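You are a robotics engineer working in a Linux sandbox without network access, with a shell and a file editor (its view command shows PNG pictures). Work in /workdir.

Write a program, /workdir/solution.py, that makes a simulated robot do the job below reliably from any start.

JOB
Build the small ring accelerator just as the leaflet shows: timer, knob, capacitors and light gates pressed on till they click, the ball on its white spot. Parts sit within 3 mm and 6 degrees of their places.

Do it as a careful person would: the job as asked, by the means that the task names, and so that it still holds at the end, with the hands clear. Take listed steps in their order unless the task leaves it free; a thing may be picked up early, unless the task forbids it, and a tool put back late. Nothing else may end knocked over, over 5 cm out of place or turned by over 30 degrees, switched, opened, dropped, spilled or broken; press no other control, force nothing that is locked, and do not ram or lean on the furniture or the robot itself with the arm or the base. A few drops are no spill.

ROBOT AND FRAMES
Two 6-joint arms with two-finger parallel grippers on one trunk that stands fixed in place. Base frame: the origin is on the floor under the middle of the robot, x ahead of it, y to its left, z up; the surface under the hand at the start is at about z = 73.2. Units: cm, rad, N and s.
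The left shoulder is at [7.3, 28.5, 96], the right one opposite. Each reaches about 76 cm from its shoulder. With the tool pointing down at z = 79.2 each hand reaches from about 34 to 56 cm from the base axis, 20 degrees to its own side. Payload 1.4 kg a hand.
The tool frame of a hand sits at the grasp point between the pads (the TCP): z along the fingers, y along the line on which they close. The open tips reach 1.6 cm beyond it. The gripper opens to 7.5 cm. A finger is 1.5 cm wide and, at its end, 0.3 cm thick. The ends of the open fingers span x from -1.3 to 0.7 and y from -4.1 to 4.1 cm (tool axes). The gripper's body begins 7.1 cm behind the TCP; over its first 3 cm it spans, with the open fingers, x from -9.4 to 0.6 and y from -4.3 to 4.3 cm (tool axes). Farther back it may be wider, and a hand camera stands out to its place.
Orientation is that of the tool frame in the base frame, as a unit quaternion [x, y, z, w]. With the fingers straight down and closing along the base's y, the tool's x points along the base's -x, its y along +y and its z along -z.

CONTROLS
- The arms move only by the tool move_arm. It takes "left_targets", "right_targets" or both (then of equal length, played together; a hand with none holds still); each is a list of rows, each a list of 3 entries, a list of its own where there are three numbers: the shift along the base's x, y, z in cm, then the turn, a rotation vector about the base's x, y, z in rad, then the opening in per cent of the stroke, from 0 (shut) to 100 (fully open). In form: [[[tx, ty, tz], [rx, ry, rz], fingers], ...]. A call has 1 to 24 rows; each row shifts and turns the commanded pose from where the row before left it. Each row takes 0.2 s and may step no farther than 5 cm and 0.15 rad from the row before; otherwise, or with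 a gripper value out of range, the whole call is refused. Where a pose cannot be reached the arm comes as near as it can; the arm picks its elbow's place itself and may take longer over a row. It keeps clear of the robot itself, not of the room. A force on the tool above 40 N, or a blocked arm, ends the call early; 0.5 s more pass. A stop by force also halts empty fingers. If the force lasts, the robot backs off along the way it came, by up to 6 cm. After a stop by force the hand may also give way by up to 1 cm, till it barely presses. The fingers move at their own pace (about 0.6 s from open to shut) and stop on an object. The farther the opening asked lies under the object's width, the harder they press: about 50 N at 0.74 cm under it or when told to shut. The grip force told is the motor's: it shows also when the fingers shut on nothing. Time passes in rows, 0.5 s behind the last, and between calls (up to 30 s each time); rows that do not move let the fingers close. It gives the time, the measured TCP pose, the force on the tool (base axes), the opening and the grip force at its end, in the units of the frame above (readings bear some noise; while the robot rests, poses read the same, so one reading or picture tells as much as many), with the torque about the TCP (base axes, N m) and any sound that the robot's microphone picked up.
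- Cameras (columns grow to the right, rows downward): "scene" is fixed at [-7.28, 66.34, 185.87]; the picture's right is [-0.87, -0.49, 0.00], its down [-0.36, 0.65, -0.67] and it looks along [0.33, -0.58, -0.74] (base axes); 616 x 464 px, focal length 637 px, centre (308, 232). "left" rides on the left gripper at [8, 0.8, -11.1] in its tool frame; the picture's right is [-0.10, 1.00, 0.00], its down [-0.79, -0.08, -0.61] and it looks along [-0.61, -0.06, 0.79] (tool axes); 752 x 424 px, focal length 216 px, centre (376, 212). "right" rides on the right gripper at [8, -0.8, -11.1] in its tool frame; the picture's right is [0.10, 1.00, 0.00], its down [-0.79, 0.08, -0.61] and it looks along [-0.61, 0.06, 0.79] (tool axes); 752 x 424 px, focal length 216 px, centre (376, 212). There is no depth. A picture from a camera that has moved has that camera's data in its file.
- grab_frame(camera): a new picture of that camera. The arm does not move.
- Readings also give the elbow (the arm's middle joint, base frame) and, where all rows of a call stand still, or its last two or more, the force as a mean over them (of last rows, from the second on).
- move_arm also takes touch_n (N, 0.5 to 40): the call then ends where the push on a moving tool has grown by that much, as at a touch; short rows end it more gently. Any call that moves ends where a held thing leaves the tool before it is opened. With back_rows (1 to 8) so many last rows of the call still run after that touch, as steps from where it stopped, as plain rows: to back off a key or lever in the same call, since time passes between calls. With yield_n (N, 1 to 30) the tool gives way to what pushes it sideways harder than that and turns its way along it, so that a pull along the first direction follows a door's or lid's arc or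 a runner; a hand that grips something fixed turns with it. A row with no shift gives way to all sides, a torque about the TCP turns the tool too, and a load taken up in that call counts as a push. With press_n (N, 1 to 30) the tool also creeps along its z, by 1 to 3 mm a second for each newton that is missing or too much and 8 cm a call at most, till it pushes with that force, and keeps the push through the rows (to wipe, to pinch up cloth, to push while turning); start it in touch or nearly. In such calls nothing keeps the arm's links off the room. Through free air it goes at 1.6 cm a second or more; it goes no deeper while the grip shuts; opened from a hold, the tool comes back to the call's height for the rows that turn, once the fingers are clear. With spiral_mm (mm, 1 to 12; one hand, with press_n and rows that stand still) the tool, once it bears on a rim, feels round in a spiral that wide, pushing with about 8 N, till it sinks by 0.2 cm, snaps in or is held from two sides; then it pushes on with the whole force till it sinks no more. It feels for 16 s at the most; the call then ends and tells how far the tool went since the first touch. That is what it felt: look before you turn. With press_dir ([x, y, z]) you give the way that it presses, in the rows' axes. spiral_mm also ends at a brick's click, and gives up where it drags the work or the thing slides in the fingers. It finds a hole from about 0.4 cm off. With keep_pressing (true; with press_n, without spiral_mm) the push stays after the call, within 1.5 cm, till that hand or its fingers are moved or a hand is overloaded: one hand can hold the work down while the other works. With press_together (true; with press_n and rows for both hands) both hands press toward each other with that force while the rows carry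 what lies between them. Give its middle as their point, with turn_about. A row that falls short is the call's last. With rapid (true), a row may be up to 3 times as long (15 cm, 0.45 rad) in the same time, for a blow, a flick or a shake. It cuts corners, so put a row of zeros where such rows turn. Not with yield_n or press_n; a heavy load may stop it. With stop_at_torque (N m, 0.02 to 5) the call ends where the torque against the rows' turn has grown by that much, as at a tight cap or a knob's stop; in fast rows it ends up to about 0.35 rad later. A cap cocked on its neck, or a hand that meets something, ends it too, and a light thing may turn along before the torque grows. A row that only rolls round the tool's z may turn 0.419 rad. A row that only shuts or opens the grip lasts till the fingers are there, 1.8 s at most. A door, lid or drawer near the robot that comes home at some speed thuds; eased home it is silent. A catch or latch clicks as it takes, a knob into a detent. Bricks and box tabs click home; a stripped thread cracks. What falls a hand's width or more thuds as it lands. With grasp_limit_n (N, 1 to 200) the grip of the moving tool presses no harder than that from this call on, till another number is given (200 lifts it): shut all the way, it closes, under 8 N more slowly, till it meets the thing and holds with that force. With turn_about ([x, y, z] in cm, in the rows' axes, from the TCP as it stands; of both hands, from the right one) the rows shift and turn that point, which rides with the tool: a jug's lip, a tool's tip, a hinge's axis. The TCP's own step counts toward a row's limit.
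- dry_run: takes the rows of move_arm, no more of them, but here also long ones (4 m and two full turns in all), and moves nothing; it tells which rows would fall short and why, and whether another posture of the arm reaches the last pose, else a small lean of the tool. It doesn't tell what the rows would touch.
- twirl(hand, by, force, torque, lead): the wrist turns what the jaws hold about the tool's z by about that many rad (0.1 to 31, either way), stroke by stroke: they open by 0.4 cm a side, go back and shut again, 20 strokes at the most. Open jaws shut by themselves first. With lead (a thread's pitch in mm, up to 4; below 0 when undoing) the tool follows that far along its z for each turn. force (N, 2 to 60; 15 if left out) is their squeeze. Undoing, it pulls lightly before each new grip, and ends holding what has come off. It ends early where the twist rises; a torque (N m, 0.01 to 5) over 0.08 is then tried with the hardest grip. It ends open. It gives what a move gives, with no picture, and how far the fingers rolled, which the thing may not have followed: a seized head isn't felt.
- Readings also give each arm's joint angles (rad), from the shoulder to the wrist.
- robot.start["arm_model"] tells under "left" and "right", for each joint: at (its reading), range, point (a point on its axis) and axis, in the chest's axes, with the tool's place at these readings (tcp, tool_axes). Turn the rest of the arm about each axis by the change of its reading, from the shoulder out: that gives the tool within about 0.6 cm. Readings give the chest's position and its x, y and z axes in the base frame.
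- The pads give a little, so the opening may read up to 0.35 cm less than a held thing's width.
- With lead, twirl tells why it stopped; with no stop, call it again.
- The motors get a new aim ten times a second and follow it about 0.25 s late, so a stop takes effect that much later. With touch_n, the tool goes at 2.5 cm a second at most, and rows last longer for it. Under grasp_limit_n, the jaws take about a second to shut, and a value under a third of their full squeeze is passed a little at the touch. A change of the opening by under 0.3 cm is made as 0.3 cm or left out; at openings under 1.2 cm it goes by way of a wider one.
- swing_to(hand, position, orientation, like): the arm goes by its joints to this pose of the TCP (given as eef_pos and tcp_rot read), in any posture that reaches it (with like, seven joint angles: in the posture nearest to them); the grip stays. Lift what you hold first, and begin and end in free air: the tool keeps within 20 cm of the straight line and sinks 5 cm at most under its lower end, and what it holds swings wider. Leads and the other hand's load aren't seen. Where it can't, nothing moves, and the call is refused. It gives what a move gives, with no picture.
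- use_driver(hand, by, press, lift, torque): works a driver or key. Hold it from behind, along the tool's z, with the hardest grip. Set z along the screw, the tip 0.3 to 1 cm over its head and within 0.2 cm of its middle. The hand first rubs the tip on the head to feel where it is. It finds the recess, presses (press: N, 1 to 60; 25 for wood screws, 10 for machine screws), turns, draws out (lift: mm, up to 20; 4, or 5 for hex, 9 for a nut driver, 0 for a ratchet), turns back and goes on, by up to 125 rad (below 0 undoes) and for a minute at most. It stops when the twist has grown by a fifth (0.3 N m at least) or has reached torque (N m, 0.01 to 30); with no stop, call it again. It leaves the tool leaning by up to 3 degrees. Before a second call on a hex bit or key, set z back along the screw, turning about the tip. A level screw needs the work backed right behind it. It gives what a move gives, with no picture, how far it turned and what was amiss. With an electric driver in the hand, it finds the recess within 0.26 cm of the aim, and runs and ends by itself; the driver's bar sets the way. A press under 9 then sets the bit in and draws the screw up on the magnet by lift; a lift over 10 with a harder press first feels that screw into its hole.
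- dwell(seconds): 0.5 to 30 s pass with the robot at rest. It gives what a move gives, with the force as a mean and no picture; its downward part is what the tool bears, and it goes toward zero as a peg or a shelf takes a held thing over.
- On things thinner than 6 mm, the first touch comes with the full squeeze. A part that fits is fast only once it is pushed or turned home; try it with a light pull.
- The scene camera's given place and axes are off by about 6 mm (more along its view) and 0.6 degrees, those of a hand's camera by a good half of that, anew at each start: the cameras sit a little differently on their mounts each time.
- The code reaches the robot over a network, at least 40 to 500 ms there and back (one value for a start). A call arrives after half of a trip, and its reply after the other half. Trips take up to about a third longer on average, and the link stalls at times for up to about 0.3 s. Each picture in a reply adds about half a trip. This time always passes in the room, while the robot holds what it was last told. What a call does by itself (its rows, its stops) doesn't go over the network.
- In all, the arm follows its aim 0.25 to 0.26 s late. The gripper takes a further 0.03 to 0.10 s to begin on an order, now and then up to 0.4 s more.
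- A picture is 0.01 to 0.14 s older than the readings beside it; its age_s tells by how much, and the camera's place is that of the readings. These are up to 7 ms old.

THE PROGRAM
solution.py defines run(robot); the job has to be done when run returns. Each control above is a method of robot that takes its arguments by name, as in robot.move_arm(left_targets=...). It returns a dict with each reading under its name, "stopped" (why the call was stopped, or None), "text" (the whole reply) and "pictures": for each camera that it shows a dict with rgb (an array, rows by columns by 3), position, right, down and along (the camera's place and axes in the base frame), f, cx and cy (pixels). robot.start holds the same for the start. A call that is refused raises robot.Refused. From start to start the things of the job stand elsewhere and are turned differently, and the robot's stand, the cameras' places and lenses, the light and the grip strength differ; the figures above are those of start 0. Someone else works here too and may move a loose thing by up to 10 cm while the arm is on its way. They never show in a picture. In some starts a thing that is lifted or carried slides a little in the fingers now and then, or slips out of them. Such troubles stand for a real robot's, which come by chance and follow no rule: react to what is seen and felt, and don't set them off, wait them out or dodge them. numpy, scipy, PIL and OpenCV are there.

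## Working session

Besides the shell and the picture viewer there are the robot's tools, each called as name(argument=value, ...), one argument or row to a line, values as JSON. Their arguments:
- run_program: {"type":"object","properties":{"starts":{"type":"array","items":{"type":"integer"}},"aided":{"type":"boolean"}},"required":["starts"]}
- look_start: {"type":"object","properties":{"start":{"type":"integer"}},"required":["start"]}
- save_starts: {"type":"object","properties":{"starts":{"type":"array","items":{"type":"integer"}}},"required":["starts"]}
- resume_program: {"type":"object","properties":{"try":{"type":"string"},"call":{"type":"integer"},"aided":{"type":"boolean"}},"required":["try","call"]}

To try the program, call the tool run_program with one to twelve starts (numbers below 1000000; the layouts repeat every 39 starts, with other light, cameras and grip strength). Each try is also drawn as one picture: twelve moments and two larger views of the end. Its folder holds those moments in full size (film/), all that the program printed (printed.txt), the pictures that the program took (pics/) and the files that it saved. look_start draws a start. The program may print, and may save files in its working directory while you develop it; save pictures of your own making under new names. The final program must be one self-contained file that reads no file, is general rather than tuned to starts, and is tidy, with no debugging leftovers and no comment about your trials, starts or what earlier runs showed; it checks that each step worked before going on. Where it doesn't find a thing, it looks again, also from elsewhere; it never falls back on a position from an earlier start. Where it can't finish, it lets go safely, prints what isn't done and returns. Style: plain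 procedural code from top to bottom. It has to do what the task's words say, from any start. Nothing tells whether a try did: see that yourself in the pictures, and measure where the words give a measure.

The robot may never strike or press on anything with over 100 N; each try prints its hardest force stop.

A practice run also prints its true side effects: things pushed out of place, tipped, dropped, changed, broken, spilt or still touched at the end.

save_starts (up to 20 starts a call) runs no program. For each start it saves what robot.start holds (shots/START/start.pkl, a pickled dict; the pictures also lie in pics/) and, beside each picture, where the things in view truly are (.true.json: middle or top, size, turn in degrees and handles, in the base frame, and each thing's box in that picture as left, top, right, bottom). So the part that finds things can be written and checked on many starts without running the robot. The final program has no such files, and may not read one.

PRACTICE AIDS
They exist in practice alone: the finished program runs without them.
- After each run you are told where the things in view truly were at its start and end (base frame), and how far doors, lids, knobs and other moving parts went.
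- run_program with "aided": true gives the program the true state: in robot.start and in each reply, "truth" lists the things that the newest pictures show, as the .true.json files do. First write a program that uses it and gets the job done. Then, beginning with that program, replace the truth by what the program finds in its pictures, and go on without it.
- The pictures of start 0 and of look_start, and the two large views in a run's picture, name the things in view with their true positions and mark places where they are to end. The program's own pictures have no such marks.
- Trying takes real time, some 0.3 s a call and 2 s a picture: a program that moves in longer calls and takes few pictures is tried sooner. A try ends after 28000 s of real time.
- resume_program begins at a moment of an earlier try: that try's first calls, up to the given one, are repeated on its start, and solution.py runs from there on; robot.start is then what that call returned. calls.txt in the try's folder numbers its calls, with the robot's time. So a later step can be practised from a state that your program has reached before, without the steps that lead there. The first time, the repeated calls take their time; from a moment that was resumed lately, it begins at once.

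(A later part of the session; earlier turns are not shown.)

```bash
cd /workdir && cat src/1_core.py src/2_shapes.py
```

```text
"""Builds the small ring accelerator from its kit.

The hand cameras find the board and the parts by their colours and edges. Pictures of the
board also calibrate each arm. A planner picks grasps, with stops on the mat where a part
has to be turned over or handed to the other arm. Lengths are in cm, angles in rad.
"""
import itertools
from types import SimpleNamespace as Record

import cv2
import numpy as np
from scipy.spatial import ConvexHull
from scipy.spatial.transform import Rotation

PI = np.pi
DEG = PI / 180
MAT_TOP = 73.2
MAT_THICKNESS = 0.2
BOARD_TOP = MAT_TOP + 1.0
STROKE = 7.5

world = Record()


class Trouble(Exception):
    """A step has not worked and has to be taken up afresh."""


# ---------------------------------------------------------------- poses (4 x 4 matrices)

def shift(x=0.0, y=0.0, z=0.0):
    x, y, z = np.broadcast_arrays(x, y, z)
    T = np.tile(np.eye(4), x.shape + (1, 1))
    T[..., 0, 3], T[..., 1, 3], T[..., 2, 3] = x, y, z
    return T


def turn(axis, angle):
    i, j = {"x": (1, 2), "y": (2, 0), "z": (0, 1)}[axis]
    T = np.tile(np.eye(4), np.shape(angle) + (1, 1))
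    T[..., i, i] = T[..., j, j] = np.cos(angle)
    T[..., j, i] = np.sin(angle)
    T[..., i, j] = -np.sin(angle)
    return T


def pose(position, axes):
    T = np.eye(4)
    u, _, v = np.linalg.svd(np.asarray(axes, float))
    T[:3, :3], T[:3, 3] = u @ v, position
    return T


def inverse(T):
    return np.linalg.inv(T)


def carry(T, points):
    """The points, moved by one pose or by each of several."""
    return np.asarray(points, float) @ np.swapaxes(T[..., :3, :3], -1, -2) + T[..., None, :3, 3]


def nudge(step):
    """The pose of a shift and a rotation vector."""
    T = shift(*step[:3])
    T[:3, :3] = cv2.Rodrigues(np.array(step[3:], float))[0]
    return T


def gap(A, B):
    """The shift and rotation vector that lead from A to B, in the axes of A."""
    T = inverse(A) @ B
    return np.r_[T[:3, 3], Rotation.from_matrix(T[:3, :3]).as_rotvec()]


def stride(A, B):
    """The shift and rotation vector that lead from A to B, in the outer axes."""
    return (gap(A, B).reshape(2, 3) @ A[:3, :3].T).ravel()


def moved(T, step):
    """The pose after a shift and a turn about its own origin, in the outer axes."""
    return shift(*(T[:3, 3] + step[:3])) @ nudge(np.r_[0, 0, 0, step[3:]]) @ shift(*-T[:3, 3]) @ T


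def adjoint(T):
    """Takes a small step from the inner axes of T to the outer ones."""
    R = T[:3, :3]
    return np.block([[R, np.cross(T[:3, 3], R.T).T], [np.zeros((3, 3)), R]])


def spread(length, angle):
    """The covariance of a small step; each argument is one deviation or three."""
    return np.diag(np.r_[np.broadcast_to(length, 3), np.broadcast_to(angle, 3)] ** 2)


def restated(covariance, T):
    return adjoint(T) @ covariance @ adjoint(T).T


def norm(v):
    return np.linalg.norm(v, axis=-1)


def unit(v):
    return v / np.maximum(norm(v), 1e-9)[..., None]


# ---------------------------------------------------------------- the arms' kinematics

JOINT_RANGE = np.array([[-2.58, 3.01], [-1.53, 2.05], [0.36, 3.05],
                        [-1.535, 1.535], [0.035, 3.10], [-2.059, 2.059]])
UPPER_ARM, FOREARM, WRIST_LINK, WRIST_TO_TCP = 26.4, (-6.0, 0, 24.5), 7.4, (4.4, 0, 16.63)
# An arm's errors: six joint offsets, its base's pose, its camera's pose, and the sag of three joints.
ERROR_SPREAD = np.r_[np.array([0.8, 0.8, 0.8, 2.8, 2, 2.5]) * DEG, 1.1, 0.5, 0.6, np.array([0.25, 0.7, 0.05]) * DEG,
                     [0.4] * 3, [0.4 * DEG] * 3, np.array([0.3, 0.8, 1.5]) * DEG]
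USUAL_SAG = np.array([0.45, 0.6, 2.0]) * DEG


def link_frames(arm, q):
    """The frames of elbow, wrist pitch, wrist yaw and tool on the arm's own base."""
    q = np.moveaxis(q, -1, 0)
    elbow = turn("z", arm.side * q[0]) @ shift(x=2) @ turn("y", q[1]) @ shift(z=UPPER_ARM)
    pitch = elbow @ turn("y", q[2]) @ shift(*FOREARM)
    yaw = pitch @ turn("y", q[3]) @ shift(z=WRIST_LINK)
    tool = yaw @ turn("x", arm.side * (q[4] - PI / 2)) @ turn("z", arm.side * q[5]) @ shift(*WRIST_TO_TCP)
    return elbow, pitch, yaw, tool


def solve_joints(arm, T):
    """The joint angles for tool poses on the arm's own base; NaN beyond its reach."""
    R = T[..., :3, :3]
    x, y, z = np.moveaxis(T[..., :3, 3] - R @ WRIST_TO_TCP, -1, 0)
    heading = np.arctan2(y, x)
    c, s = np.cos(heading), np.sin(heading)
    pitch = np.arctan2(c * R[..., 0, 2] + s * R[..., 1, 2], R[..., 2, 2]) % (2 * PI)
    across = [c * R[..., 1, k] - s * R[..., 0, k] for k in range(3)]
    out = np.hypot(x, y) - 2 - WRIST_LINK * np.sin(pitch)
    up = z - WRIST_LINK * np.cos(pitch)
    fore = norm(FOREARM)
    cosine = (out ** 2 + up ** 2 - UPPER_ARM ** 2 - fore ** 2) / (2 * UPPER_ARM * fore)
    bend = np.arccos(np.where(abs(cosine) <= 1, cosine, np.nan))
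    shoulder = np.arctan2(out, up) - np.arctan2(fore * np.sin(bend), UPPER_ARM + fore * np.cos(bend))
    elbow = bend - np.arctan2(FOREARM[0], FOREARM[2])
    return np.stack([arm.side * heading, shoulder, elbow, pitch - shoulder - elbow,
                     PI / 2 - arm.side * np.arcsin(np.clip(across[2], -1, 1)),
                     arm.side * np.arctan2(across[0], across[1])], -1)


def calibration(arm, state=None):
    """The arm's true base, its true camera mount and all its errors."""
    errors = (world.state if state is None else state)[arm.slot]
    return arm.base @ nudge(errors[6:12]), arm.mount @ nudge(errors[12:18]), errors


def joint_errors(errors, q):
    """How far the joints truly stand from their readings: offsets, and sag under the arm's weight."""
    leans = np.sin(np.cumsum(q[..., 1:4], -1) - [0, 0.24, 0]) * [0.87, 0.55, 0.19]
    result = np.zeros(np.shape(q)) + errors[:6]
    result[..., 1:4] += np.cumsum(leans[..., ::-1], -1)[..., ::-1] * (USUAL_SAG + errors[18:])
    return result


def true_frames(arm, q, state=None):
    base, _, errors = calibration(arm, state)
    return [base @ frame for frame in link_frames(arm, q + joint_errors(errors, q))]


def tool_at(arm, q, state=None):
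    """Where the tool truly is at these joint readings."""
    return true_frames(arm, q, state)[3]


def camera_at(arm, q, state=None):
    return tool_at(arm, q, state) @ calibration(arm, state)[1]


def joints_for(arm, T):
    """The joint readings at which the tool truly has these poses."""
    base, _, errors = calibration(arm)
    q = solve_joints(arm, inverse(base) @ T)
    return q - joint_errors(errors, q - joint_errors(errors, q))


def slack(q):
    """How far the joints stay from their limits; below zero where they cannot be had."""
    return np.nan_to_num(np.minimum(q - JOINT_RANGE[:, 0], JOINT_RANGE[:, 1] - q).min(-1), nan=-1.0)


def board_pose(state=None):
    x, y, yaw = (world.state if state is None else state)[-3:]
    return shift(x, y, BOARD_TOP) @ turn("z", yaw)


# ---------------------------------------------------------------- shapes
# A shape is a set of edge samples, for fitting it to pictures, and of convex solids, for
# hidden edges, silhouettes and clearances. Patches are solids of another colour.

def sketch(step=0.2):
    return Record(samples=[], solids=[], patches=[], step=step)


def add_edge(s, a, b, weight=1.0, drawn=0, radius=0.0):
    """A straight edge, a drawn line or, with a radius, one flank of a cylinder."""
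    a, b = np.array(a, float), np.array(b, float)
    n = max(1, round(norm(b - a) / s.step))
    for t in (np.arange(n) + 0.5) / n:
        s.samples.append(np.r_[a + (b - a) * t, unit(b - a), radius, drawn, weight])


def add_path(s, points, weight=1.0, closed=True):
    for a, b in zip(points, points[1:] + points[:1] if closed else points[1:]):
        add_edge(s, a, b, weight)


def add_arc(s, T, radius, start=0.0, end=2 * PI, weight=1.0, drawn=0):
    n = max(8, int((end - start) * radius / s.step))
    for at in T @ turn("z", start + (end - start) * (np.arange(n) + 0.5) / n) @ shift(x=radius):
        s.samples.append(np.r_[at[:3, 3], at[:3, 1], 0, drawn, weight])


def rectangle(x0, x1, y0, y1, z):
    return [(x0, y0, z), (x1, y0, z), (x1, y1, z), (x0, y1, z)]


def block(x0, x1, y0, y1, z0, z1):
    return np.array(rectangle(x0, x1, y0, y1, z0) + rectangle(x0, x1, y0, y1, z1), float)


def cylinder(T, radius, height):
    ring = (turn("z", np.arange(12) * PI / 6) @ shift(x=radius))[:, :3, 3]
    return carry(T, np.r_[ring, ring + [0, 0, height]])


def add_box(s, *limits, foot=1.0, solid=True):
    corners = block(*limits)
    add_path(s, list(corners[:4]), foot)
    add_path(s, list(corners[4:]))
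    for a, b in zip(corners[:4], corners[4:]):
        add_edge(s, a, b)
    if solid:
        s.solids.append(corners)


def add_drum(s, T, radius, height, top=1.0, foot=1.0, own_colour=True):
    add_arc(s, T, radius, weight=foot)
    add_arc(s, T @ shift(z=height), radius, weight=top)
    for side in (-1, 1):
        add_edge(s, *carry(T, [(0, 0, 0), (0, 0, height)]), radius=side * radius)
    s.solids.append(cylinder(T, radius, height))
    if not own_colour:
        s.patches.append((s.solids[-1], None))


def add_eyelet(s, x, y, radius, height):
    add_drum(s, shift(x, y), radius, height, foot=0.5)
    for z in (0, height):
        add_arc(s, shift(x, y, z), 0.325)


def finished(s):
    rows = np.array([row for row in s.samples if row[8] > 0]).reshape(-1, 9)
    planes = [np.unique(ConvexHull(solid).equations.round(5), axis=0) for solid in s.solids]
    return Record(points=rows[:, :3], tangents=rows[:, 3:6], traits=rows[:, 6:] * [1, 1, s.step],
                  solids=s.solids, planes=planes, patches=s.patches)


def joined(members):
    """One shape from several, each with its pose."""
    return Record(points=np.concatenate([carry(T, s.points) for s, T in members]),
                  tangents=np.concatenate([s.tangents @ T[:3, :3].T for s, T in members]),
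                  traits=np.concatenate([s.traits for s, _ in members]),
                  solids=[carry(T, solid) for s, T in members for solid in s.solids],
                  planes=[planes @ inverse(T) for s, T in members for planes in s.planes], patches=[])


BOARD_HALF = (17.6, 12.8)
PINS = [(a * x, b * y) for x, y in ((3.8, 10.7), (6.2, 10.7), (15.7, 1.2)) for a in (-1, 1) for b in (-1, 1)]
PIN_HEIGHT, SOCKET_HEIGHT, TRACK_HEIGHT, EYELET_HEIGHT, TIMER_HEIGHT, SHAFT_X = 1.9, 0.6, 2.57, 0.57, 2.35, 1.94


def board_shape(outline_only=False):
    s = sketch(0.3)
    x, y = BOARD_HALF
    add_box(s, -x, x, -y, y, MAT_TOP - BOARD_TOP, 0, foot=0)
    if outline_only:
        return finished(s)
    for side in (-1, 1):
        for radius in (6.32, 9.72):
            add_edge(s, (-5, side * radius, 0), (5, side * radius, 0), drawn=1)
            add_arc(s, shift(x=5 * side) @ turn("z", -side * PI / 2), radius, 0, PI, drawn=1)
        add_path(s, rectangle(-2.18, 2.18, side * 10.83, side * 12.2, 0))
    for pin in PINS:
        add_drum(s, shift(*pin), 0.3, PIN_HEIGHT - 0.3, top=0, foot=0)
        s.solids[-1] = cylinder(shift(*pin), 0.3, PIN_HEIGHT)
    for x, half in ((0, 3.56), (-7.6, 1.46), (7.6, 1.46)):
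        x0, x1, y = x - half, x + half, 2.36
        add_box(s, x0, x1, -y, y, 0, SOCKET_HEIGHT, solid=False)
        add_box(s, x0 + 0.3, x1 - 0.3, 0.3 - y, y - 0.3, 0, SOCKET_HEIGHT, solid=False)
        for wall in ((x0, x0 + 0.3, -y, y), (x1 - 0.3, x1, -y, y), (x0, x1, -y, 0.3 - y), (x0, x1, y - 0.3, y)):
            s.solids.append(block(*wall, 0, SOCKET_HEIGHT))
    return finished(s)


PROFILE = [(-1.6, 0), (-1.6, TRACK_HEIGHT), (-0.78, TRACK_HEIGHT), (-0.44, 1.92),
           (0.44, 1.92), (0.78, TRACK_HEIGHT), (1.6, TRACK_HEIGHT), (1.6, 0)]
PROFILE_WEIGHTS = (0.5, 1, 1, 0.5, 0.5, 1, 1, 0.5)


def track_solids(a, b):
    """The two walls and the floor of the track between two of its cross-sections."""
    return [np.array([end[i] for end in (a, b) for i in piece]) for piece in ((0, 1, 2, 3), (4, 5, 6, 7), (0, 3, 4, 7))]


def coil_shape():
    s = sketch()
    axis = shift(z=2.6) @ turn("y", PI / 2)
    for side in (-1, 1):
        inner, outer = ([(side * x, y, z) for y, z in PROFILE] for x in (1.8, 4.95))
        add_path(s, outer)
        for a, b, weight in zip(inner, outer, PROFILE_WEIGHTS):
            add_edge(s, a, b, weight)
        s.solids += track_solids(inner, outer) + [block(side * 3.8 - 0.55, side * 3.8 + 0.55, -2.3, -1.6, 0, EYELET_HEIGHT)]
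        add_drum(s, axis @ shift(z=side * 1.5), 2.3, side * 0.3)
        add_eyelet(s, side * 3.8, -2.7, 0.88, EYELET_HEIGHT)
        add_drum(s, shift(-3.5, side * 1.21, TRACK_HEIGHT), 0.17, 0.55, top=0, foot=0, own_colour=False)
    add_drum(s, axis @ shift(z=-1.5), 2.0, 3.0, top=0, foot=0, own_colour=False)
    return finished(s)


def curve_shape():
    """A quarter circle of track, with its origin in its own middle."""
    s = sketch()
    angles = np.linspace(0.0075, PI / 2 - 0.0075, 13)
    for (y, z), weight in zip(PROFILE, PROFILE_WEIGHTS):
        add_arc(s, shift(z=z), 8 + y, angles[0], angles[-1], weight)
    sections = [list(carry(T, [(8 + y, 0, z) for y, z in PROFILE])) for T in turn("z", angles)]
    for a, b in zip(sections, sections[1:]):
        s.solids += track_solids(a, b)
    for end, order in ((0, [0, 1, 2]), (-1, [1, 0, 2])):
        add_path(s, sections[end])
        add_eyelet(s, *np.array([10.7, 1.2])[order[:2]], 0.88, EYELET_HEIGHT)
        s.solids.append(block(9.4, 10.3, 0.65, 1.75, 0, EYELET_HEIGHT)[:, order])
    return joined([(finished(s), inverse(CURVE_MIDDLE))])


CURVE_MIDDLE = turn("z", PI / 4) @ shift(x=8)


def clip_shape():
    s = sketch(0.15)
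    add_box(s, -0.6, 0.6, -0.72, 0.72, 0, 3.28, foot=0.5)
    for side in (-1, 1):
        add_eyelet(s, side * 1.2, 0, 0.82, 0.72)
    return finished(s)


def gate_shape():
    s = sketch(0.15)
    add_box(s, -0.65, 0.65, -1.7, 1.7, 1.36, 2.78)
    add_arc(s, shift(z=2.81), 0.28, weight=0.5)
    s.patches.append((cylinder(shift(z=2.8), 0.4, 0), None))
    for side in (-1, 1):
        add_box(s, -0.62, 0.62, side * 0.82, side * 1.69, 0.91, 1.36)
        add_drum(s, shift(y=side * 1.21), 0.41, 0.91, top=0)
    return finished(s)


def capacitor_shape():
    s = sketch()
    add_box(s, -1.1, 1.1, -2, 2, 0, 3.4)
    s.patches += [(np.array(rectangle(-0.7, 0.7, -1.6, 1.6, 3.4)), None)]
    return finished(s)


def timer_shape():
    s = sketch()
    add_box(s, -3.2, 3.2, -2, 2, 0, TIMER_HEIGHT, foot=0.7)
    display = rectangle(-2.8, 0.6, -0.4, 1.2, TIMER_HEIGHT)
    add_path(s, display)
    s.patches += [(np.array(rectangle(-2.8, 0.6, -1.7, -0.6, TIMER_HEIGHT)), None), (np.array(display), (0, 0, 1))]
    add_drum(s, shift(SHAFT_X, 0, TIMER_HEIGHT), 0.6, 0.23, foot=0, own_colour=False)
    add_drum(s, shift(SHAFT_X, 0, TIMER_HEIGHT + 0.23), 0.27, 1.2, top=0, foot=0, own_colour=False)
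    return finished(s)


def knob_shape():
    s = sketch(0.12)
    add_drum(s, shift(), 0.97, 1.7, foot=0.7)
    s.patches.append((cylinder(shift(), 0.3, 0), (0, 0, -1)))
    return finished(s)


BALL_RADIUS = 0.7


def ball_shape():
    """The bright part of the mirror ball. Each sample stands for the outline in one direction."""
    s = sketch(0.12)
    directions = [(turn("z", 2.4 * k) @ turn("y", np.arccos(1 - (k + 0.5) / 30)))[:3, 2] for k in range(60)]
    s.samples = [np.r_[0, 0, 0.22, d, 0.52, 2, 0.6] for d in directions]
    s.solids.append(0.54 * np.array(directions) + [0, 0, 0.22])
    return finished(s)


def disc_shape():
    s = sketch()
    add_drum(s, shift(), 2.1, 0.7, foot=0.5)
    return finished(s)


FINGER_TIP = 1.55
FINGER_SECTIONS = np.array([(FINGER_TIP, -0.73, 0.3), (-1.1, -2.55, 0.76), (-4.9, -5.2, 2.35), (-6.2, -9.4, 2.55)])


def finger_shape(side):
    """One finger in the tool's frame with the gripper shut; sections are z, far x and thickness."""
    s = sketch(0.15)
    flank = [(0.6, side * y, z) for z, _, y in FINGER_SECTIONS]
    add_path(s, flank, closed=False)
    add_path(s, [(0.6, side * 0.33, -5.35), (0.6, -side * 0.06, FINGER_TIP), flank[0]], closed=False)
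    add_path(s, [(0.6, -side * 0.06, FINGER_TIP), (-0.73, 0, FINGER_TIP), (-4.71, 0, -4.3)], closed=False)
    sections = [rectangle(x, 0.6, side * 0.02, side * y, z) for z, x, y in FINGER_SECTIONS]
    for section in sections[1:]:
        section[1] = (0.6, side * 0.3, section[1][2])
    s.solids = [np.array(a + b) for a, b in zip(sections, sections[1:])]
    return finished(s)


def palm_shape():
    s = sketch()
    s.solids = [block(-9.4, 0.6, -4.7, 4.7, -10.1, -6.0), cylinder(shift(-4.4, 0, -22), 3.4, 12)]
    return finished(s)


FINGERS = {side: finger_shape(side) for side in (-1, 1)}
PALM = palm_shape()
BARE_BOARD = board_shape()


def gripper_shape(opening):
    return joined([(PALM, shift())] + [(FINGERS[side], shift(y=side * opening / 2)) for side in (-1, 1)])


# ---------------------------------------------------------------- the kit

def rest_pose(shape, middle, down):
    """How a shape comes to lie when it is laid with this direction down, its middle over the origin."""
    corners = np.concatenate(shape.solids)
    planes = ConvexHull(corners).equations
    down = unit(np.array(down, float))
    for _ in range(9):
        down = planes[(-(planes @ np.r_[middle, 1]) / np.maximum(planes[:, :3] @ down, 1e-9)).argmin(), :3]
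    level = np.eye(3)[abs(down).argmin()]
    T = pose((0, 0, 0), [np.cross(np.cross(down, level), down), np.cross(level, down), -down]) @ shift(*-np.array(middle))
    return shift(z=-carry(T, corners)[:, 2].min()) @ T


def pinches(axis, width, spots, cost=0.0, frame=np.eye(4), step=10):
    """Grasps across an axis at some spots, from all round it: tool pose, width and cost."""
    across = {"x": turn("z", PI / 2), "y": shift(), "z": turn("x", PI / 2)}[axis]
    return [(frame @ shift(*spot) @ across @ turn("x", flip) @ turn("y", angle) @ shift(x, 0, depth - FINGER_TIP), width, cost + extra)
            for spot in spots for flip in (0, PI) for angle in np.arange(0, 360, step) * DEG
            for x, depth, extra in ((0.25, 0.9, 0), (0.15, 0.5, 0.3), (-0.15, 0.4, 0.6))]


def make_kind(name, colour, shape, middle, grasps, places, turns=1, downs=((0, 0, -1),), engage=0.0, clicks=False, drop=0.0):
    """A kind of part. It looks the same after so many turns about z, and goes home over the length engage."""
    others = [down for down in np.r_[np.eye(3), -np.eye(3)] if tuple(down) not in downs]
    tools, widths, costs = (np.array(column) for column in zip(*grasps)) if grasps else ([], [], [])
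    return Record(name=name, colour=colour, shape=shape, middle=np.array(middle, float), places=places,
                  tools=tools, widths=widths, costs=costs, twins=turn("z", np.arange(turns) * 2 * PI / turns),
                  rests=[rest_pose(shape, middle, down) for down in [*downs, *others]], usual_rests=len(downs),
                  radius=norm(np.concatenate(shape.solids) - middle).max(), engage=engage, clicks=clicks, drop=drop)


def coil_kind(colour, yaw):
    grasps = (pinches("y", 4.6, [(0, 0, 2.9)]) + pinches("y", 3.2, [(-3.1, 0, 1.8), (3.1, 0, 1.8)], 1.5)
              + pinches("z", 4.6, [(0, 0, 2.6)], 1))
    return make_kind(colour + " coil", colour, coil_shape(), (0, -0.1, 2.0), grasps, [turn("z", yaw) @ shift(y=-8)], engage=PIN_HEIGHT)


def curve_kind():
    grasps = []
    for angle, cost in ((0, 0), (-15, 0.7), (15, 0.7), (-30, 1.8), (30, 1.8)):
        frame = shift(x=-8) @ turn("z", angle * DEG) @ shift(x=8)
        grasps += pinches("x", 3.2, [(0, 0, 1.5)], cost, frame)
    places = [shift(x) @ turn("z", k * PI / 2) @ CURVE_MIDDLE for k, x in enumerate((5, -5, -5, 5))]
    return make_kind("track curve", "grey", curve_shape(), (-0.7, 0, 1.2), grasps + pinches("z", TRACK_HEIGHT, [(0, 0, 1.3)], 1),
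                     places, engage=TRACK_HEIGHT)


def ball_kind():
    kind = make_kind("ball", "pale", ball_shape(), (0, 0, 0), [], [shift(3.5, -8, 1.92 + BALL_RADIUS)], 24, drop=0.6)
    kind.tools = np.array([turn("y", PI) @ shift(x, 0, depth - FINGER_TIP) for x, depth in ((0.05, 0.38), (-0.25, 0.3))])
    kind.widths, kind.costs = np.full(2, 2 * BALL_RADIUS), np.array([0, 1.5])
    kind.twins = np.concatenate([kind.twins @ turn("y", pitch * DEG) for pitch in range(-50, 31, 10)])
    kind.rests = [shift(z=BALL_RADIUS)]
    return kind


SIDEWAYS = ((1, 0, 0), (-1, 0, 0), (0, 0, -1))
TIMER = make_kind("timer", "purple", timer_shape(), (0, 0, 1.2),
                  pinches("y", 4, [(0, 0, 1.6)]) + pinches("y", 4, [(-1.5, 0, 1.6), (1.5, 0, 1.6)], 1)
                  + pinches("x", 6.4, [(0, 0, 1.6)], 1) + pinches("z", TIMER_HEIGHT, [(-0.5, 0, 1.2)], 1),
                  [shift()], engage=SOCKET_HEIGHT, clicks=True)
CAPACITOR = make_kind("capacitor", "red", capacitor_shape(), (0, 0, 1.7),
                      pinches("y", 4, [(0, 0, 1.8)]) + pinches("y", 4, [(x, 0, z) for x in (-0.5, 0.5) for z in (1.8, 2.6)], 0.3, step=5)
                      + pinches("x", 2.2, [(0, 0, 2.2)]) + pinches("z", 3.4, [(0, 0, 1.7)], 0.3),
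                      [shift(x=-7.6), shift(x=7.6)], 2, SIDEWAYS, SOCKET_HEIGHT, True)
KNOB = make_kind("knob", "pale", knob_shape(), (0, 0, 0.85), pinches("y", 1.94, [(0, 0, 1.1)]) + pinches("z", 1.7, [(0, 0, 0.85)], 1),
                 [shift(SHAFT_X, 0, TIMER_HEIGHT + 0.23)], 24, engage=1.2, clicks=True)
ORANGE_COIL, BLUE_COIL, CURVE, BALL = coil_kind("orange", 0), coil_kind("blue", PI), curve_kind(), ball_kind()
CLIP = make_kind("lock clip", "yellow", clip_shape(), (0, 0, 1.2),
                 pinches("x", 1.2, [(0, 0, 2.4)]) + pinches("y", 1.44, [(0, 0, 2.4)]) + pinches("x", 1.2, [(0, 0, 2.8)], 0.3)
                 + pinches("y", 1.44, [(0, 0, 2.85)], 0.3) + pinches("z", 3.28, [(0, 0, 1.64)], 1),
                 [shift(x, y, EYELET_HEIGHT) @ turn("z", 0 if y else PI / 2)
                  for x, y in ((-5, -10.7), (5, -10.7), (-5, 10.7), (5, 10.7), (-15.7, 0), (15.7, 0))],
                 2, engage=PIN_HEIGHT - EYELET_HEIGHT)
GATE = make_kind("light gate", "dark", gate_shape(), (0, 0, 1.75),
                 pinches("y", 3.4, [(0, 0, 2.05)]) + pinches("y", 3.4, [(x, 0, 2.15) for x in (-0.45, -0.2, 0.2, 0.45)], 0.4, step=5)
                 + pinches("x", 1.3, [(0, 0, 2.2)]) + pinches("z", 2.78, [(x, y, 1.39) for x in (-0.3, 0.3) for y in (-1.21, 1.21)], 2),
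                 [shift(-3.5, -8, TRACK_HEIGHT), shift(3.5, 8, TRACK_HEIGHT)], 2, SIDEWAYS, 0.55, True)
DISC = make_kind("green disc", "lime", disc_shape(), (0, 0, 0.3), [], [], 24)
STEPS = [TIMER, CAPACITOR, KNOB, BLUE_COIL, ORANGE_COIL, CURVE, CLIP, GATE, BALL]
```

```bash
cd /workdir && cat src/3_fit.py src/4_find.py
```

```text
# ---------------------------------------------------------------- fitting shapes to pictures
# A search is a list of (reach, tolerance) in pixels, from coarse to fine.

NARROW = ((4, 1.5), (3, 1), (3, 0.7))
MEDIUM = ((8, 4), (5, 2)) + NARROW[1:]
WIDE = ((20, 8), (12, 5)) + MEDIUM


def project(view, points):
    """The pixels of points in the camera's frame."""
    return points[..., :2] / np.maximum(points[..., 2:], 1e-3) * view.focal + view.centre


def inside(view, pixels, border=0):
    return ((pixels >= border) & (pixels <= view.size - 1 - border)).all(-1)


def hidden(shape, eye, points, margin):
    """Which of the points the shape, grown by the margin, hides from the eye."""
    rays = points - eye
    lengths, directions = norm(rays), unit(rays)
    result = np.zeros(len(points), bool)
    for solid, planes in zip(shape.solids, shape.planes):
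        middle = solid.mean(0) - eye
        radius = norm(solid - eye - middle).max() + 2 * max(margin, 0)
        along = directions @ middle
        k = np.flatnonzero((middle @ middle - along ** 2 < radius ** 2) & (along - radius < lengths) & ~result)
        if len(k):
            rate = rays[k] @ planes[:, :3].T
            cut = (margin - planes[:, 3] - planes[:, :3] @ eye) / np.where(abs(rate) < 1e-9, 1e-9, rate)
            entering = rate <= -1e-9
            result[k] = np.where(entering, cut, 0).max(1).clip(0) < np.where(entering, 1, cut).min(1).clip(None, 1)
    return result


def outline(shape, eye):
    """The samples and their tangents, with those of round faces moved to the outline."""
    sight = eye - shape.points
    tangents = shape.tangents.copy()
    ball = shape.traits[:, 1] == 2
    tangents[ball] = unit(np.cross(tangents[ball], sight[ball]))
    sight -= tangents * (sight * tangents).sum(1, keepdims=True)
    radius = shape.traits[:, :1]
    sine = (abs(radius) / np.maximum(norm(sight), 1e-6)[:, None]).clip(0, 1)
    sight = unit(sight)
    return shape.points + abs(radius) * sine * sight + radius * np.sqrt(1 - sine ** 2) * np.cross(tangents, sight), tangents


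def visible_edges(view, shape, T, screens=()):
    """The samples in sight when the shape has pose T in the camera's frame; screens may hide them."""
    eye = inverse(T)[:3, 3]
    points, tangents = outline(shape, eye)
    seen = carry(T, points)
    k = np.flatnonzero((seen[:, 2] > 2) & inside(view, project(view, seen), 5))
    for screen, at in screens:
        back = inverse(at)
        k = k[~hidden(screen, back[:3, 3], carry(back, seen[k]), 0.12)]
    k = k[~hidden(shape, eye, points[k], -0.025)]
    pixels = project(view, seen[k])
    along = 100 * (project(view, seen[k] + 0.01 * tangents[k] @ T[:3, :3].T) - pixels)
    weights = np.minimum(norm(along) * shape.traits[k, 2] / 3, 1)
    return Record(points=points[k], pixels=pixels, normals=unit(along[:, ::-1] * [-1, 1]),
                  weights=weights, drawn=shape.traits[k, 1] == 1)


def edge_candidates(image, edges, reach):
    """The offsets and strengths of the four best edges across each sample."""
    steps = np.arange(-reach - 2, reach + 2.01, 0.5)
    profile = 0
    for aside in (-1, 0, 1):
        centres = edges.pixels + aside * edges.normals[:, ::-1] * [1, -1]
        at = (centres[:, None] + steps[:, None] * edges.normals[:, None]).astype(np.float32)
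        profile = profile + cv2.remap(image, at, None, cv2.INTER_CUBIC, borderMode=cv2.BORDER_REPLICATE) / 3
    slope = norm(profile[:, 5:-3] + profile[:, 6:-2] - profile[:, 3:-5] - profile[:, 2:-6]) / 3
    light = profile.sum(2)
    before, here, after = light[:, :-8], light[:, 4:-4], light[:, 8:]
    dip = 0.3 * ((np.minimum(before, after) - here).clip(0) + (before + after - 2 * here).clip(0))
    response = np.where(edges.drawn[:, None], dip, slope)
    a, b, c = response[:, :-2], response[:, 1:-1], response[:, 2:]
    offsets = steps[5:-5] + 0.25 * (a - c) / np.minimum(a - 2 * b + c, -1e-6)
    level = (light[:, 3:-7] + light[:, 7:-3]) / 6
    strengths = np.where((b > a) & (b >= c), b, 0) / (2.2 * level + 0.03)
    best = np.argsort(-strengths, axis=1)[:, :4]
    return np.take_along_axis(offsets, best, 1), np.take_along_axis(strengths, best, 1)


def fit_edges(view, shape, T, doubt, screens=(), search=MEDIUM, start=None, image=None):
    """Fits a shape whose pose in the camera's frame is T with covariance doubt.

    Gives the fitted pose, the share of the edges that were found, and what they tell of the pose.
    """
    prior = np.linalg.inv(doubt)
    fit = Record(pose=T if start is None else start, score=0.0, information=np.zeros((6, 6)), support=0.0)
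    for reach, tolerance in search:
        edges = visible_edges(view, shape, fit.pose, screens)
        if len(edges.points) < 8:
            return Record(pose=T, score=0.0, information=np.zeros((6, 6)), support=0.0)
        offsets, strengths = edge_candidates(view.light if image is None else image, edges, reach)
        merit = np.sqrt(np.minimum(strengths / 0.15, 1).clip(0)) * (strengths > 0.012)
        rows = np.arange(len(offsets))
        for _ in range(5):
            seen = carry(fit.pose, edges.points)
            misses = offsets - ((project(view, seen) - edges.pixels) * edges.normals).sum(1)[:, None]
            match = merit * np.exp(-0.5 * np.minimum((misses / tolerance) ** 2, 50))
            best = match.argmax(1)
            weights = edges.weights * match[rows, best]
            depth = seen[:, 2:]
            pull = np.c_[edges.normals, -(edges.normals * seen[:, :2]).sum(1, keepdims=True) / depth]
            pull = (pull * view.focal / depth) @ fit.pose[:3, :3]
            jacobian = np.c_[pull, np.cross(edges.points, pull)]
            weighted = jacobian.T * weights / max(tolerance, 1) ** 2
            fit.information = weighted @ jacobian
            step = np.linalg.solve(fit.information + prior, weighted @ misses[rows, best] - prior @ gap(T, fit.pose))
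            fit.pose = fit.pose @ nudge(step)
        fit.support = weights.sum()
        fit.score = fit.support / edges.weights.sum()
    return fit


def convex_mask(view, solids, T, mask, value=1, corner=(0, 0)):
    """Paints solids, with pose T in the camera's frame, into a mask that begins at a corner of the picture."""
    for solid in solids:
        seen = carry(T, solid)
        if seen[:, 2].max() > 1:
            seen[:, 2] = seen[:, 2].clip(1)
            hull = cv2.convexHull(np.round((project(view, seen) - corner) * 16).astype(np.int32))
            cv2.fillConvexPoly(mask, hull, value, cv2.LINE_8, 4)
    return mask


def grown(mask, radius):
    return cv2.dilate(mask, cv2.getStructuringElement(cv2.MORPH_ELLIPSE, (2 * radius + 1,) * 2))


def camera_of(picture):
    return pose(picture["position"], np.transpose([picture["right"], picture["down"], picture["along"]]))


def make_view(arm, picture):
    """A hand camera's picture in linear light, with its calibrated pose."""
    rgb = np.asarray(picture["rgb"])[:, :, :3]
    q = solve_joints(arm, inverse(arm.base) @ camera_of(picture) @ inverse(arm.stated_mount))
    return Record(arm=arm, q=q, pose=camera_at(arm, q), opening=arm.opening, shades=None, gripper=None,
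                  light=cv2.GaussianBlur((rgb.astype(np.float32) / 255) ** 2.2, (0, 0), 0.5),
                  focal=picture["f"], centre=np.array([picture["cx"], picture["cy"]]) - 0.5,
                  size=np.array(rgb.shape[1::-1]))


def gripper_screen(view):
    return gripper_shape(view.opening), inverse(calibration(view.arm)[1])


def gripper_mask(view):
    if view.gripper is None:
        shape, T = gripper_screen(view)
        view.gripper = grown(convex_mask(view, shape.solids, T, np.zeros(view.size[::-1], np.uint8)), 3) > 0
    return view.gripper


CELL = 0.5
GROUND_X, GROUND_Y = np.meshgrid(np.arange(5, 90, CELL), np.arange(-105, 80, CELL))


def ground_map(view, image, z):
    """The image as it lies on the level plane at z, and where that plane is in good sight."""
    seen = carry(inverse(view.pose), np.dstack([GROUND_X, GROUND_Y, np.full(GROUND_X.shape, z)]))
    at = project(view, seen).clip(-9, 9999).astype(np.float32)
    shown = cv2.remap((~gripper_mask(view)).astype(np.uint8), at, None, cv2.INTER_NEAREST) > 0
    steep = norm(seen) < 2.8 * (view.pose[2, 3] - z)
    return cv2.remap(image, at, None, cv2.INTER_NEAREST), shown & steep & (seen[..., 2] > 1)


def balanced(inner, outer):
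    return inner / inner.sum() - outer / outer.sum()


def best_place(ground, pattern, yaws, allowed):
    """The score and the pose at which a pattern, a function of x and y, best matches a ground map."""
    x, y = np.meshgrid(*[np.arange(-52, 53) * CELL] * 2)
    best = (-np.inf, None)
    for yaw in yaws:
        template = pattern(x * np.cos(yaw) + y * np.sin(yaw), y * np.cos(yaw) - x * np.sin(yaw))
        scores = np.where(allowed, cv2.filter2D(ground, -1, template, borderType=cv2.BORDER_CONSTANT), -1)
        at = np.unravel_index(scores.argmax(), scores.shape)
        if scores[at] > best[0]:
            best = scores[at], shift(GROUND_X[at], GROUND_Y[at]) @ turn("z", yaw)
    return best


# ---------------------------------------------------------------- calibration on the board
# One Kalman filter holds both arms' errors and the board's place on the mat.

def find_camera_mount(arm, view):
    """Places the camera relative to the fingers that it shows."""
    shape, T = gripper_screen(view)
    doubt = spread(0.5, 0.45 * DEG)
    fit = fit_edges(view, shape, T, restated(doubt, inverse(T)), search=WIDE)
    if fit.score > 0.5:
        arm.mount = inverse(fit.pose)
        information = adjoint(arm.mount).T @ fit.information @ adjoint(arm.mount) / 4
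        mount = arm.slot[12:18]
        world.doubt[np.ix_(mount, mount)] = np.linalg.inv(np.linalg.inv(doubt) + information) + spread(0.02, 0.05 * DEG)


def board_forecast(view, state):
    """The board's pose in the camera's frame, and how it depends on the filter's state."""
    def seen(x):
        return inverse(camera_at(view.arm, view.q, x)) @ board_pose(x)

    T = seen(state)
    jacobian = np.zeros((6, len(state)))
    for k in np.r_[view.arm.slot, -3:0]:
        other = state.copy()
        other[k] += 1e-4
        jacobian[:, k] = gap(T, seen(other)) / 1e-4
    return T, jacobian


def arm_noise(T):
    """What the calibration cannot explain, for a thing with pose T in the camera's frame."""
    return restated(spread(0.06, 0.13 * DEG), inverse(T))


def learn_from_board(view, fit):
    """Updates the filter with a fit of the board, unless the two disagree."""
    noise = np.linalg.inv(fit.information + np.eye(6) * 1e-3) + arm_noise(fit.pose)
    state = world.state
    for _ in range(3):
        T, jacobian = board_forecast(view, state)
        surprise = gap(T, fit.pose) + jacobian @ (state - world.state)
        weight = np.linalg.inv(jacobian @ world.doubt @ jacobian.T + noise)
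        gain = world.doubt @ jacobian.T @ weight
        state = world.state + gain @ surprise
    note("learn", view.arm.name, round(fit.score, 2), round(fit.support), "chi", round(surprise @ weight @ surprise, 1), state[-3:])
    if surprise @ weight @ surprise > 60:
        return False
    world.state = state
    world.doubt = world.doubt - gain @ jacobian @ world.doubt
    world.doubt = (world.doubt + world.doubt.T) / 2 + np.diag(np.r_[ERROR_SPREAD, ERROR_SPREAD, 0, 0, 0] * 0.004) ** 2
    view.pose = camera_at(view.arm, view.q)
    return True


def unsettle_board(length, angle):
    """Allows for the board having been pushed."""
    world.doubt[-3:, -3:] += np.diag([length, length, angle]) ** 2


def track_board(view, screens=()):
    """Fits the board, with what is built on it, near its known place; None if it is not there."""
    T, jacobian = board_forecast(view, world.state)
    doubt = jacobian @ world.doubt @ jacobian.T + arm_noise(T)
    screens = [gripper_screen(view), *screens]
    for widen, search in ((2, MEDIUM), (30, WIDE)):
        rough = fit_edges(view, world.built, T, widen * doubt, screens, search)
        fit = fit_edges(view, world.built, rough.pose, spread(0.5, 2 * DEG), screens, NARROW[1:])
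        show("board", view, world.built, fit, screens)
        if fit.score > 0.42 and fit.support > 40 and learn_from_board(view, fit):
            return fit
    return None


def search_board(view):
    """Looks for the board anywhere in the view: a wooden rectangle with mat around it."""
    red, green, _ = np.moveaxis(cv2.GaussianBlur(view.light, (0, 0), 1) + 0.004, 2, 0)
    warmth = np.log(red / green).clip(-0.5, 0.5)
    ground, shown = ground_map(view, warmth, BOARD_TOP)

    def plank(x, y):
        beyond = np.maximum(abs(x) - BOARD_HALF[0], abs(y) - BOARD_HALF[1])
        return balanced(beyond < 0, (beyond > 0) & (beyond < 3))

    score, place = best_place(ground * shown, plank, np.arange(0, PI, 3 * DEG), shown)
    note("board search", score)
    if score < 0.25:
        return None
    T, screens = inverse(view.pose) @ shift(z=BOARD_TOP) @ place, [gripper_screen(view)]
    doubt = spread(2.0, 4 * DEG)
    rough = fit_edges(view, board_shape(True), T, doubt, screens, WIDE[:3], image=np.dstack([warmth + 1] * 3))
    if world.board_known and (inverse(view.pose @ rough.pose) @ board_pose())[0, 0] < 0:
        rough.pose = rough.pose @ turn("z", PI)
    fit = max((fit_edges(view, world.built, rough.pose, doubt, screens, search) for search in (WIDE[1:], MEDIUM)),
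              key=lambda f: f.score)
    show("search", view, world.built, fit, screens)
    if fit.score < 0.52 or fit.support < 150:
        return None
    if not world.board_known:
        marks = project(view, carry(fit.pose, [(x, y, 0) for x in (-1.6, -0.8, 0, 0.8, 1.6) for y in (11.5, -11.5)]))
        u, v = marks.round().astype(int).clip(0, view.size - 1).T
        signs = (colour_mask(view, "blue")[v, u] * 1 - colour_mask(view, "orange")[v, u]) * inside(view, marks)
        vote = signs[::2].sum() - signs[1::2].sum()
        if abs(vote) < 3:
            return None
        if vote < 0:
            fit = fit_edges(view, world.built, fit.pose @ turn("z", PI), doubt, screens, NARROW)
    elif learn_from_board(view, fit):
        return fit
    T = view.pose @ fit.pose
    world.state[-3:] = T[0, 3], T[1, 3], np.arctan2(T[1, 0], T[0, 0])
    unsettle_board(10, 0.3)
    return fit if learn_from_board(view, fit) else None


# ---------------------------------------------------------------- finding things by colour
# A colour is three ranges: of log(red / green), of log(blue / green) and of log brightness,
# after the picture has been balanced on the mat.

MAT_COLOUR = np.array([68, 90, 77]) / 255
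COLOURS = {"mat": ((-0.55, -0.15), (-0.35, -0.04), (-2.4, 0)), "lime": ((-2, -0.55), (-2, -0.25), (-2, 1)),
           "blue": ((-2, -0.2), (0.24, 2), (-3, 1)), "purple": ((0.08, 1), (0.22, 2), (-3, 1)),
           "red": ((0.5, 3), (-0.34, 0.3), (-3, 1)), "orange": ((0.38, 1.1), (-3, -0.42), (-3, 1)),
           "yellow": ((-0.12, 0.34), (-3, -0.66), (-3, 1)), "grey": ((-0.2, 0.04), (0.02, 0.25), (-2.2, -0.3)),
           "dark": ((-0.15, 0.28), (-0.13, 0.25), (-5, -1.3)), "pale": ((-0.13, 0.075), (-0.08, 0.09), (-0.95, 1)),
           "table": ((0.07, 0.3), (-0.27, -0.06), (-1.2, 1))}


def colour_mask(view, colour):
    if view.shades is None:
        logs = np.log(cv2.GaussianBlur(view.light, (0, 0), 0.6) + 0.002) / 2.2
        red, green, blue = np.moveaxis(logs, 2, 0)
        mat = (abs(green - red - 0.3) < 0.15) & (abs(green - blue - 0.17) < 0.12)
        if mat.sum() > 6000:
            view.arm.balance = (np.log(MAT_COLOUR) - np.median(logs[mat][::7], 0)).astype(np.float32)
        logs += view.arm.balance
        view.shades = np.dstack([logs[..., 0] - logs[..., 1], logs[..., 2] - logs[..., 1], logs.max(2)])
    return cv2.inRange(view.shades, *np.transpose(COLOURS[colour]).astype(np.float32)) > 0


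def seen_share(views, colour):
    """For each cell of the table, the share of the views that show this colour there."""
    maps = [ground_map(view, colour_mask(view, colour).astype(np.uint8), MAT_TOP) for view in views]
    return (sum(found * shown.astype(int) for found, shown in maps) / np.maximum(sum(shown.astype(int) for _, shown in maps), 1)).astype(np.float32)


def find_mat(views):
    """The front, back, right and left edge of the mat."""
    green = (seen_share(views, "mat") > 0.5).astype(np.uint8)
    raster = cv2.morphologyEx(green, cv2.MORPH_OPEN, np.ones((3, 3)))
    xs, ys = GROUND_X[0, raster.sum(0) * CELL > 12], GROUND_Y[raster.sum(1) * CELL > 8, 0]
    if len(xs) * CELL < 25 or len(ys) * CELL < 50:
        raise Trouble("the mat is not to be found")
    return xs.min() - CELL / 2, xs.max() + CELL / 2, ys.min() - CELL / 2, ys.max() + CELL / 2


def find_fixtures(views):
    """The foot of the leaflet and the middles of the spools on either side of it."""
    behind = (GROUND_X > world.mat[1] - 2) & (GROUND_X < world.mat[1] + 24)
    white, table = seen_share(views, "pale"), seen_share(views, "table")

    def foot(x, y):
        face, before = (x > 0) & (x < 3) & (abs(y) < 21), (x < 0) & (x > -3) & (abs(y) < 21)
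        return balanced(face, before | ((x > -1) & (x < 2) & (abs(abs(y) - 22.5) < 1.5)))

    _, leaflet = best_place(white, foot, np.arange(-16, 17, 2) * DEG, behind & (GROUND_X < world.mat[1] + 14))
    spools = []
    for side in (-1, 1):
        beside = behind & (side * (GROUND_Y - leaflet[1, 3]) > 28) & (GROUND_X > world.mat[1] + 9)
        beside &= (GROUND_Y > world.mat[2]) & (GROUND_Y < world.mat[3] + 5)
        spools.append(best_place(1 - table.clip(0, 0.5) * 2, lambda x, y: balanced(
            (x < 2) & (np.hypot(x, y) < 10), (x < 2) & (abs(np.hypot(x, y) - 11.5) < 1.5)), [0], beside)[1])
    return leaflet, spools


def on_mat(x, y, margin=0.0):
    front, back, right, left = world.mat
    return (x > front + margin) & (x < back - margin) & (y > right + margin) & (y < left - margin)


def ground_height(x, y):
    """The height of what lies under a part: the board, the mat or the bare table."""
    if (abs(carry(inverse(board_pose()), [(x, y, 0)])[0, :2]) < BOARD_HALF).all():
        return BOARD_TOP
    return MAT_TOP if on_mat(x, y, -0.5) else MAT_TOP - MAT_THICKNESS


def middle_of(kind, T):
    return carry(T, [kind.middle])[..., 0, :]


def resting_doubt(kind, T, length):
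    """What is known of a part that lies on the table near this pose, as a covariance in its own frame."""
    x, y, z = middle_of(kind, T)
    level = on_mat(x, y, kind.radius) or not on_mat(x, y, -kind.radius)
    tilt = (0.8 if level else 4) * DEG
    return restated(spread((length, length, 0.15 if level else 0.2), (tilt, tilt, 15 * DEG)), inverse(T) @ shift(x, y, z))


def silhouette(view, kind, T):
    """Where a part with pose T in the camera's frame shows its colour and where it does not, and their corner."""
    pixels = project(view, carry(T, np.concatenate(kind.shape.solids))).clip(-200, view.size + 200)
    rim = int(np.clip(0.45 * view.focal / middle_of(kind, T)[2], 3, 7))
    corner = np.floor(pixels.min(0)).astype(int) - rim - 1
    size = np.ceil(pixels.max(0)).astype(int) + rim + 2 - corner
    mask = convex_mask(view, kind.shape.solids, T, np.zeros(size[::-1], np.uint8), 1, corner)
    mask[(grown(mask, rim) > 0) & (mask == 0)] = 2
    for patch, normal in kind.shape.patches:
        if normal is None or (T[:3, :3] @ normal) @ carry(T, patch)[0] < 0:
            convex_mask(view, [patch], T, mask, 0 if normal is None else 2, corner)
    return (mask == 1).astype(np.float32), (mask == 2).astype(np.float32), corner


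def evidence_of(view, colour, unknown):
    """1 where the picture shows the colour, 0 where it does not, and in between where it cannot tell."""
    return np.where(unknown, 0.45, colour_mask(view, colour)).astype(np.float32)


def likeness(view, kind, T, evidence, reach):
    """How well a part's silhouette fits the colour when it may slide by some pixels, and by which it slides."""
    if middle_of(kind, T)[2] < 4:
        return 0.0, np.zeros(2)
    body, rim, corner = silhouette(view, kind, T)
    window = cv2.warpAffine(evidence, np.c_[np.eye(2), reach - corner].astype(float), np.add(body.shape[::-1], 2 * reach).tolist(),
                            flags=cv2.INTER_NEAREST, borderValue=0.45)
    extra = cv2.matchTemplate((window == 1).astype(np.float32), rim, cv2.TM_CCORR)
    scores = cv2.matchTemplate(window, body, cv2.TM_CCORR) / (body.sum() + extra + 1)
    return float(scores.max()), np.array(np.unravel_index(scores.argmax(), scores.shape))[::-1] - reach


def point_under(view, pixel, z):
    ray = view.pose[:3, :3] @ np.r_[(pixel - view.centre) / view.focal, 1]
    return view.pose[:3, 3] + ray * (z - view.pose[2, 3]) / min(ray[2], -1e-3)


def slid(view, kind, T, pixels):
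    """The pose, moved along the table so that it shows so many pixels away."""
    middle = middle_of(kind, T)
    there = point_under(view, project(view, carry(inverse(view.pose), [middle]))[0] + pixels, middle[2])
    return shift(*(there - middle)) @ T


def fit_resting(view, kind, T, evidence, screens):
    """Fits a part that lies about near pose T: its pose, the covariance, and how well colour and edges agree."""
    back, doubt = inverse(view.pose), resting_doubt(kind, T, 1.0)
    fit = fit_edges(view, kind.shape, back @ T, doubt, screens, NARROW if kind.radius < 3 else MEDIUM[1:])
    match = likeness(view, kind, fit.pose, evidence, 1)[0]
    return Record(pose=view.pose @ fit.pose, doubt=np.linalg.inv(np.linalg.inv(doubt) + fit.information),
                  match=match, score=match + 0.3 * fit.score)


def search_part(view, kind, evidence, pixel, reach, screens):
    """The best of all ways in which a part may lie near a pixel."""
    back, found = inverse(view.pose), []
    yaws = np.arange(0, 360 if len(kind.twins) < 3 else 1, 12) * DEG
    for rests in (kind.rests[:kind.usual_rests], kind.rests[kind.usual_rests:] if kind.name in world.upset else []):
        tries = []
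        for rest in rests:
            x, y, _ = point_under(view, pixel, MAT_TOP + middle_of(kind, rest)[2])
            upright = abs(rest[2, 2]) > 0.9
            for yaw in yaws if upright else np.arange(0, 360, 12) * DEG:
                T = shift(x, y, ground_height(x, y)) @ turn("z", yaw) @ rest
                match, pixels = likeness(view, kind, back @ T, evidence, reach)
                tries.append((match, slid(view, kind, T, pixels)))
        fits = [fit_resting(view, kind, T, evidence, screens) for match, T in sorted(tries, key=lambda t: -t[0])[:6] if match > 0.35]
        for fit in fits:
            fit.score -= 0.08 * bool(found)
        found += fits
        if found and max(fit.match for fit in found) > 0.72:
            break
    return max(found, key=lambda fit: fit.score, default=None)


def screens_of(view, part=None, before=np.inf):
    """The gripper, what is built, and the loose parts other than this one that lie no farther than a distance."""
    back = inverse(view.pose)
    screens = [gripper_screen(view), (world.built, back @ board_pose())]
    for other in world.parts:
        if other is not part and other.pose is not None:
            if norm(middle_of(other.kind, back @ other.pose)) < before or other.kind.colour == part.kind.colour:
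                screens.append((other.kind.shape, back @ other.pose))
    if view.arm.load not in (None, part):
        screens.append((view.arm.load.kind.shape, inverse(calibration(view.arm)[1]) @ view.arm.in_hand))
    return screens


def covered(view, screens, bare_board=False):
    """The pixels that these things cover, without the flat of the board unless that is asked for."""
    mask = np.zeros(view.size[::-1], np.uint8)
    for shape, T in screens:
        convex_mask(view, shape.solids[shape is world.built and not bare_board:], T, mask)
    return grown(mask, 2) > 0


def may_lie_at(x, y):
    """Whether a part can lie there, on the table before or between the fixtures."""
    front, back, right, left = world.mat
    cell = ((np.array([x, y]) - RELIEF_CORNER) / GRAIN).astype(int).clip(0, np.subtract(RELIEF_SIZE, 1))
    return front - 3 < x < back + 20 and right - 3.5 < y < left + 6 + 0.4 * (x - front) and (world.fixed[tuple(cell)] < 77 or x < back)


def in_sight(eye, spot):
    """Whether the fixtures leave the view from the eye to a spot free."""
    return headroom(world.fixed, np.linspace(eye, spot + 3 * unit(eye - spot), 30, axis=-2)) > 0


def sightings(view, kind, steepness, part=None):
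    """Parts of a kind that the view shows apart from the known ones, at no flatter an angle than this."""
    screens = screens_of(view, part)
    unknown = covered(view, screens)
    evidence = evidence_of(view, kind.colour, unknown)
    count, _, boxes, centres = cv2.connectedComponentsWithStats(
        cv2.morphologyEx((evidence == 1).astype(np.uint8), cv2.MORPH_CLOSE, np.ones((3, 3))))
    found = []
    for (_, _, width, height, area), centre in zip(boxes[1:], centres[1:]):
        spot = point_under(view, centre, MAT_TOP + 1)
        sight = spot - view.pose[:3, 3]
        scale = view.focal / (sight @ view.pose[:3, 2])
        if -unit(sight)[2] < steepness or scale < 9 * steepness - 1.5 or not may_lie_at(*spot[:2]):
            continue
        size = kind.radius * scale
        if 0.25 < area / size ** 2 < 12 and in_sight(view.pose[:3, 3], spot):
            reach = int(0.3 * size + abs(max(width, height) / 2 - 0.8 * size)) + 2
            fit = search_part(view, kind, evidence, centre, reach, screens[:1])
            if fit and fit.match > 0.5:
                show("seen_" + kind.colour, view, kind.shape, Record(pose=inverse(view.pose) @ fit.pose, score=fit.match))
                found.append(fit)
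    return found


def shows(view, spot):
    seen = carry(inverse(view.pose), [spot])[0]
    pixel = project(view, seen)
    return (seen[2] > 4 and inside(view, pixel, 15) and not gripper_mask(view)[tuple(pixel[::-1].astype(int))]
            and in_sight(view.pose[:3, 3], spot))


def agreement(views, kind, T):
    """How well the three best views bear out that a part lies there."""
    ranked = []
    for view in views:
        if shows(view, middle_of(kind, T)):
            ranked.append((norm(middle_of(kind, T) - view.pose[:3, 3]) ** 2 / (view.pose[2, 3] - MAT_TOP), view))
    matches = [likeness(view, kind, inverse(view.pose) @ T, evidence_of(view, kind.colour, gripper_mask(view)), 3)[0]
               for _, view in sorted(ranked, key=lambda pair: pair[0])[:3]]
    return np.mean(matches + matches[:1]) if matches else 0.0


def note_print(view, part):
    """Weighs which end of a capacitor bears the print, which is its top, and turns its pose to suit."""
    T, red = inverse(view.pose) @ part.pose, colour_mask(view, "red")
    x, y = (grid.ravel() for grid in np.meshgrid(np.linspace(-0.55, 0.55, 9), np.linspace(-1.3, 1.3, 19)))
    for z, side in ((3.4, 1), (0, -1)):
        points = carry(T, np.c_[x, y, np.full(len(x), z)])
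        pixels = project(view, points)
        facing = -side * unit(points.mean(0)) @ T[:3, 2]
        if facing > 0.3 and points[:, 2].min() > 3 and inside(view, pixels).all():
            u, v = pixels.round().astype(int).T
            if not covered(view, screens_of(view, part, norm(points.mean(0))))[v, u].any():
                part.top_known += side * np.clip((0.85 - red[v, u].mean()) / 0.15, -1, 1) * (facing * view.focal / points[0, 2] / 10) ** 2
    if part.top_known < 0:
        part.top_known *= -1
        flip = shift(z=3.4) @ turn("x", PI)
        part.pose, part.doubt = part.pose @ flip, restated(part.doubt, flip)


def lost_parts():
    return [part for part in world.parts if part.pose is None and part.place is None and all(arm.load is not part for arm in world.arms)]


def collect(views, kind):
    """Gives poses to those parts of a kind that have none, as far as the views show them."""
    for steepness, least in ((0.8, 0.72), (0.62, 0.68), (0.62, 0.55), (0.4, 0.55)):
        for view in views:
            missing = [part for part in lost_parts() if part.kind is kind]
            if not missing:
                return
            fits = sightings(view, kind, steepness)
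            for fit in fits:
                fit.match = agreement(views, kind, fit.pose)
                note("seen", kind.name, middle_of(kind, fit.pose), round(fit.score, 2), round(fit.match, 2))
            for part, fit in zip(missing, sorted((fit for fit in fits if fit.match > least), key=lambda fit: -fit.match)):
                if all(other.pose is None or norm(middle_of(other.kind, other.pose) - middle_of(kind, fit.pose)) > 1.5 for other in world.parts):
                    part.pose, part.doubt, part.top_known, part.match = fit.pose, fit.doubt, 0.0, fit.match
```

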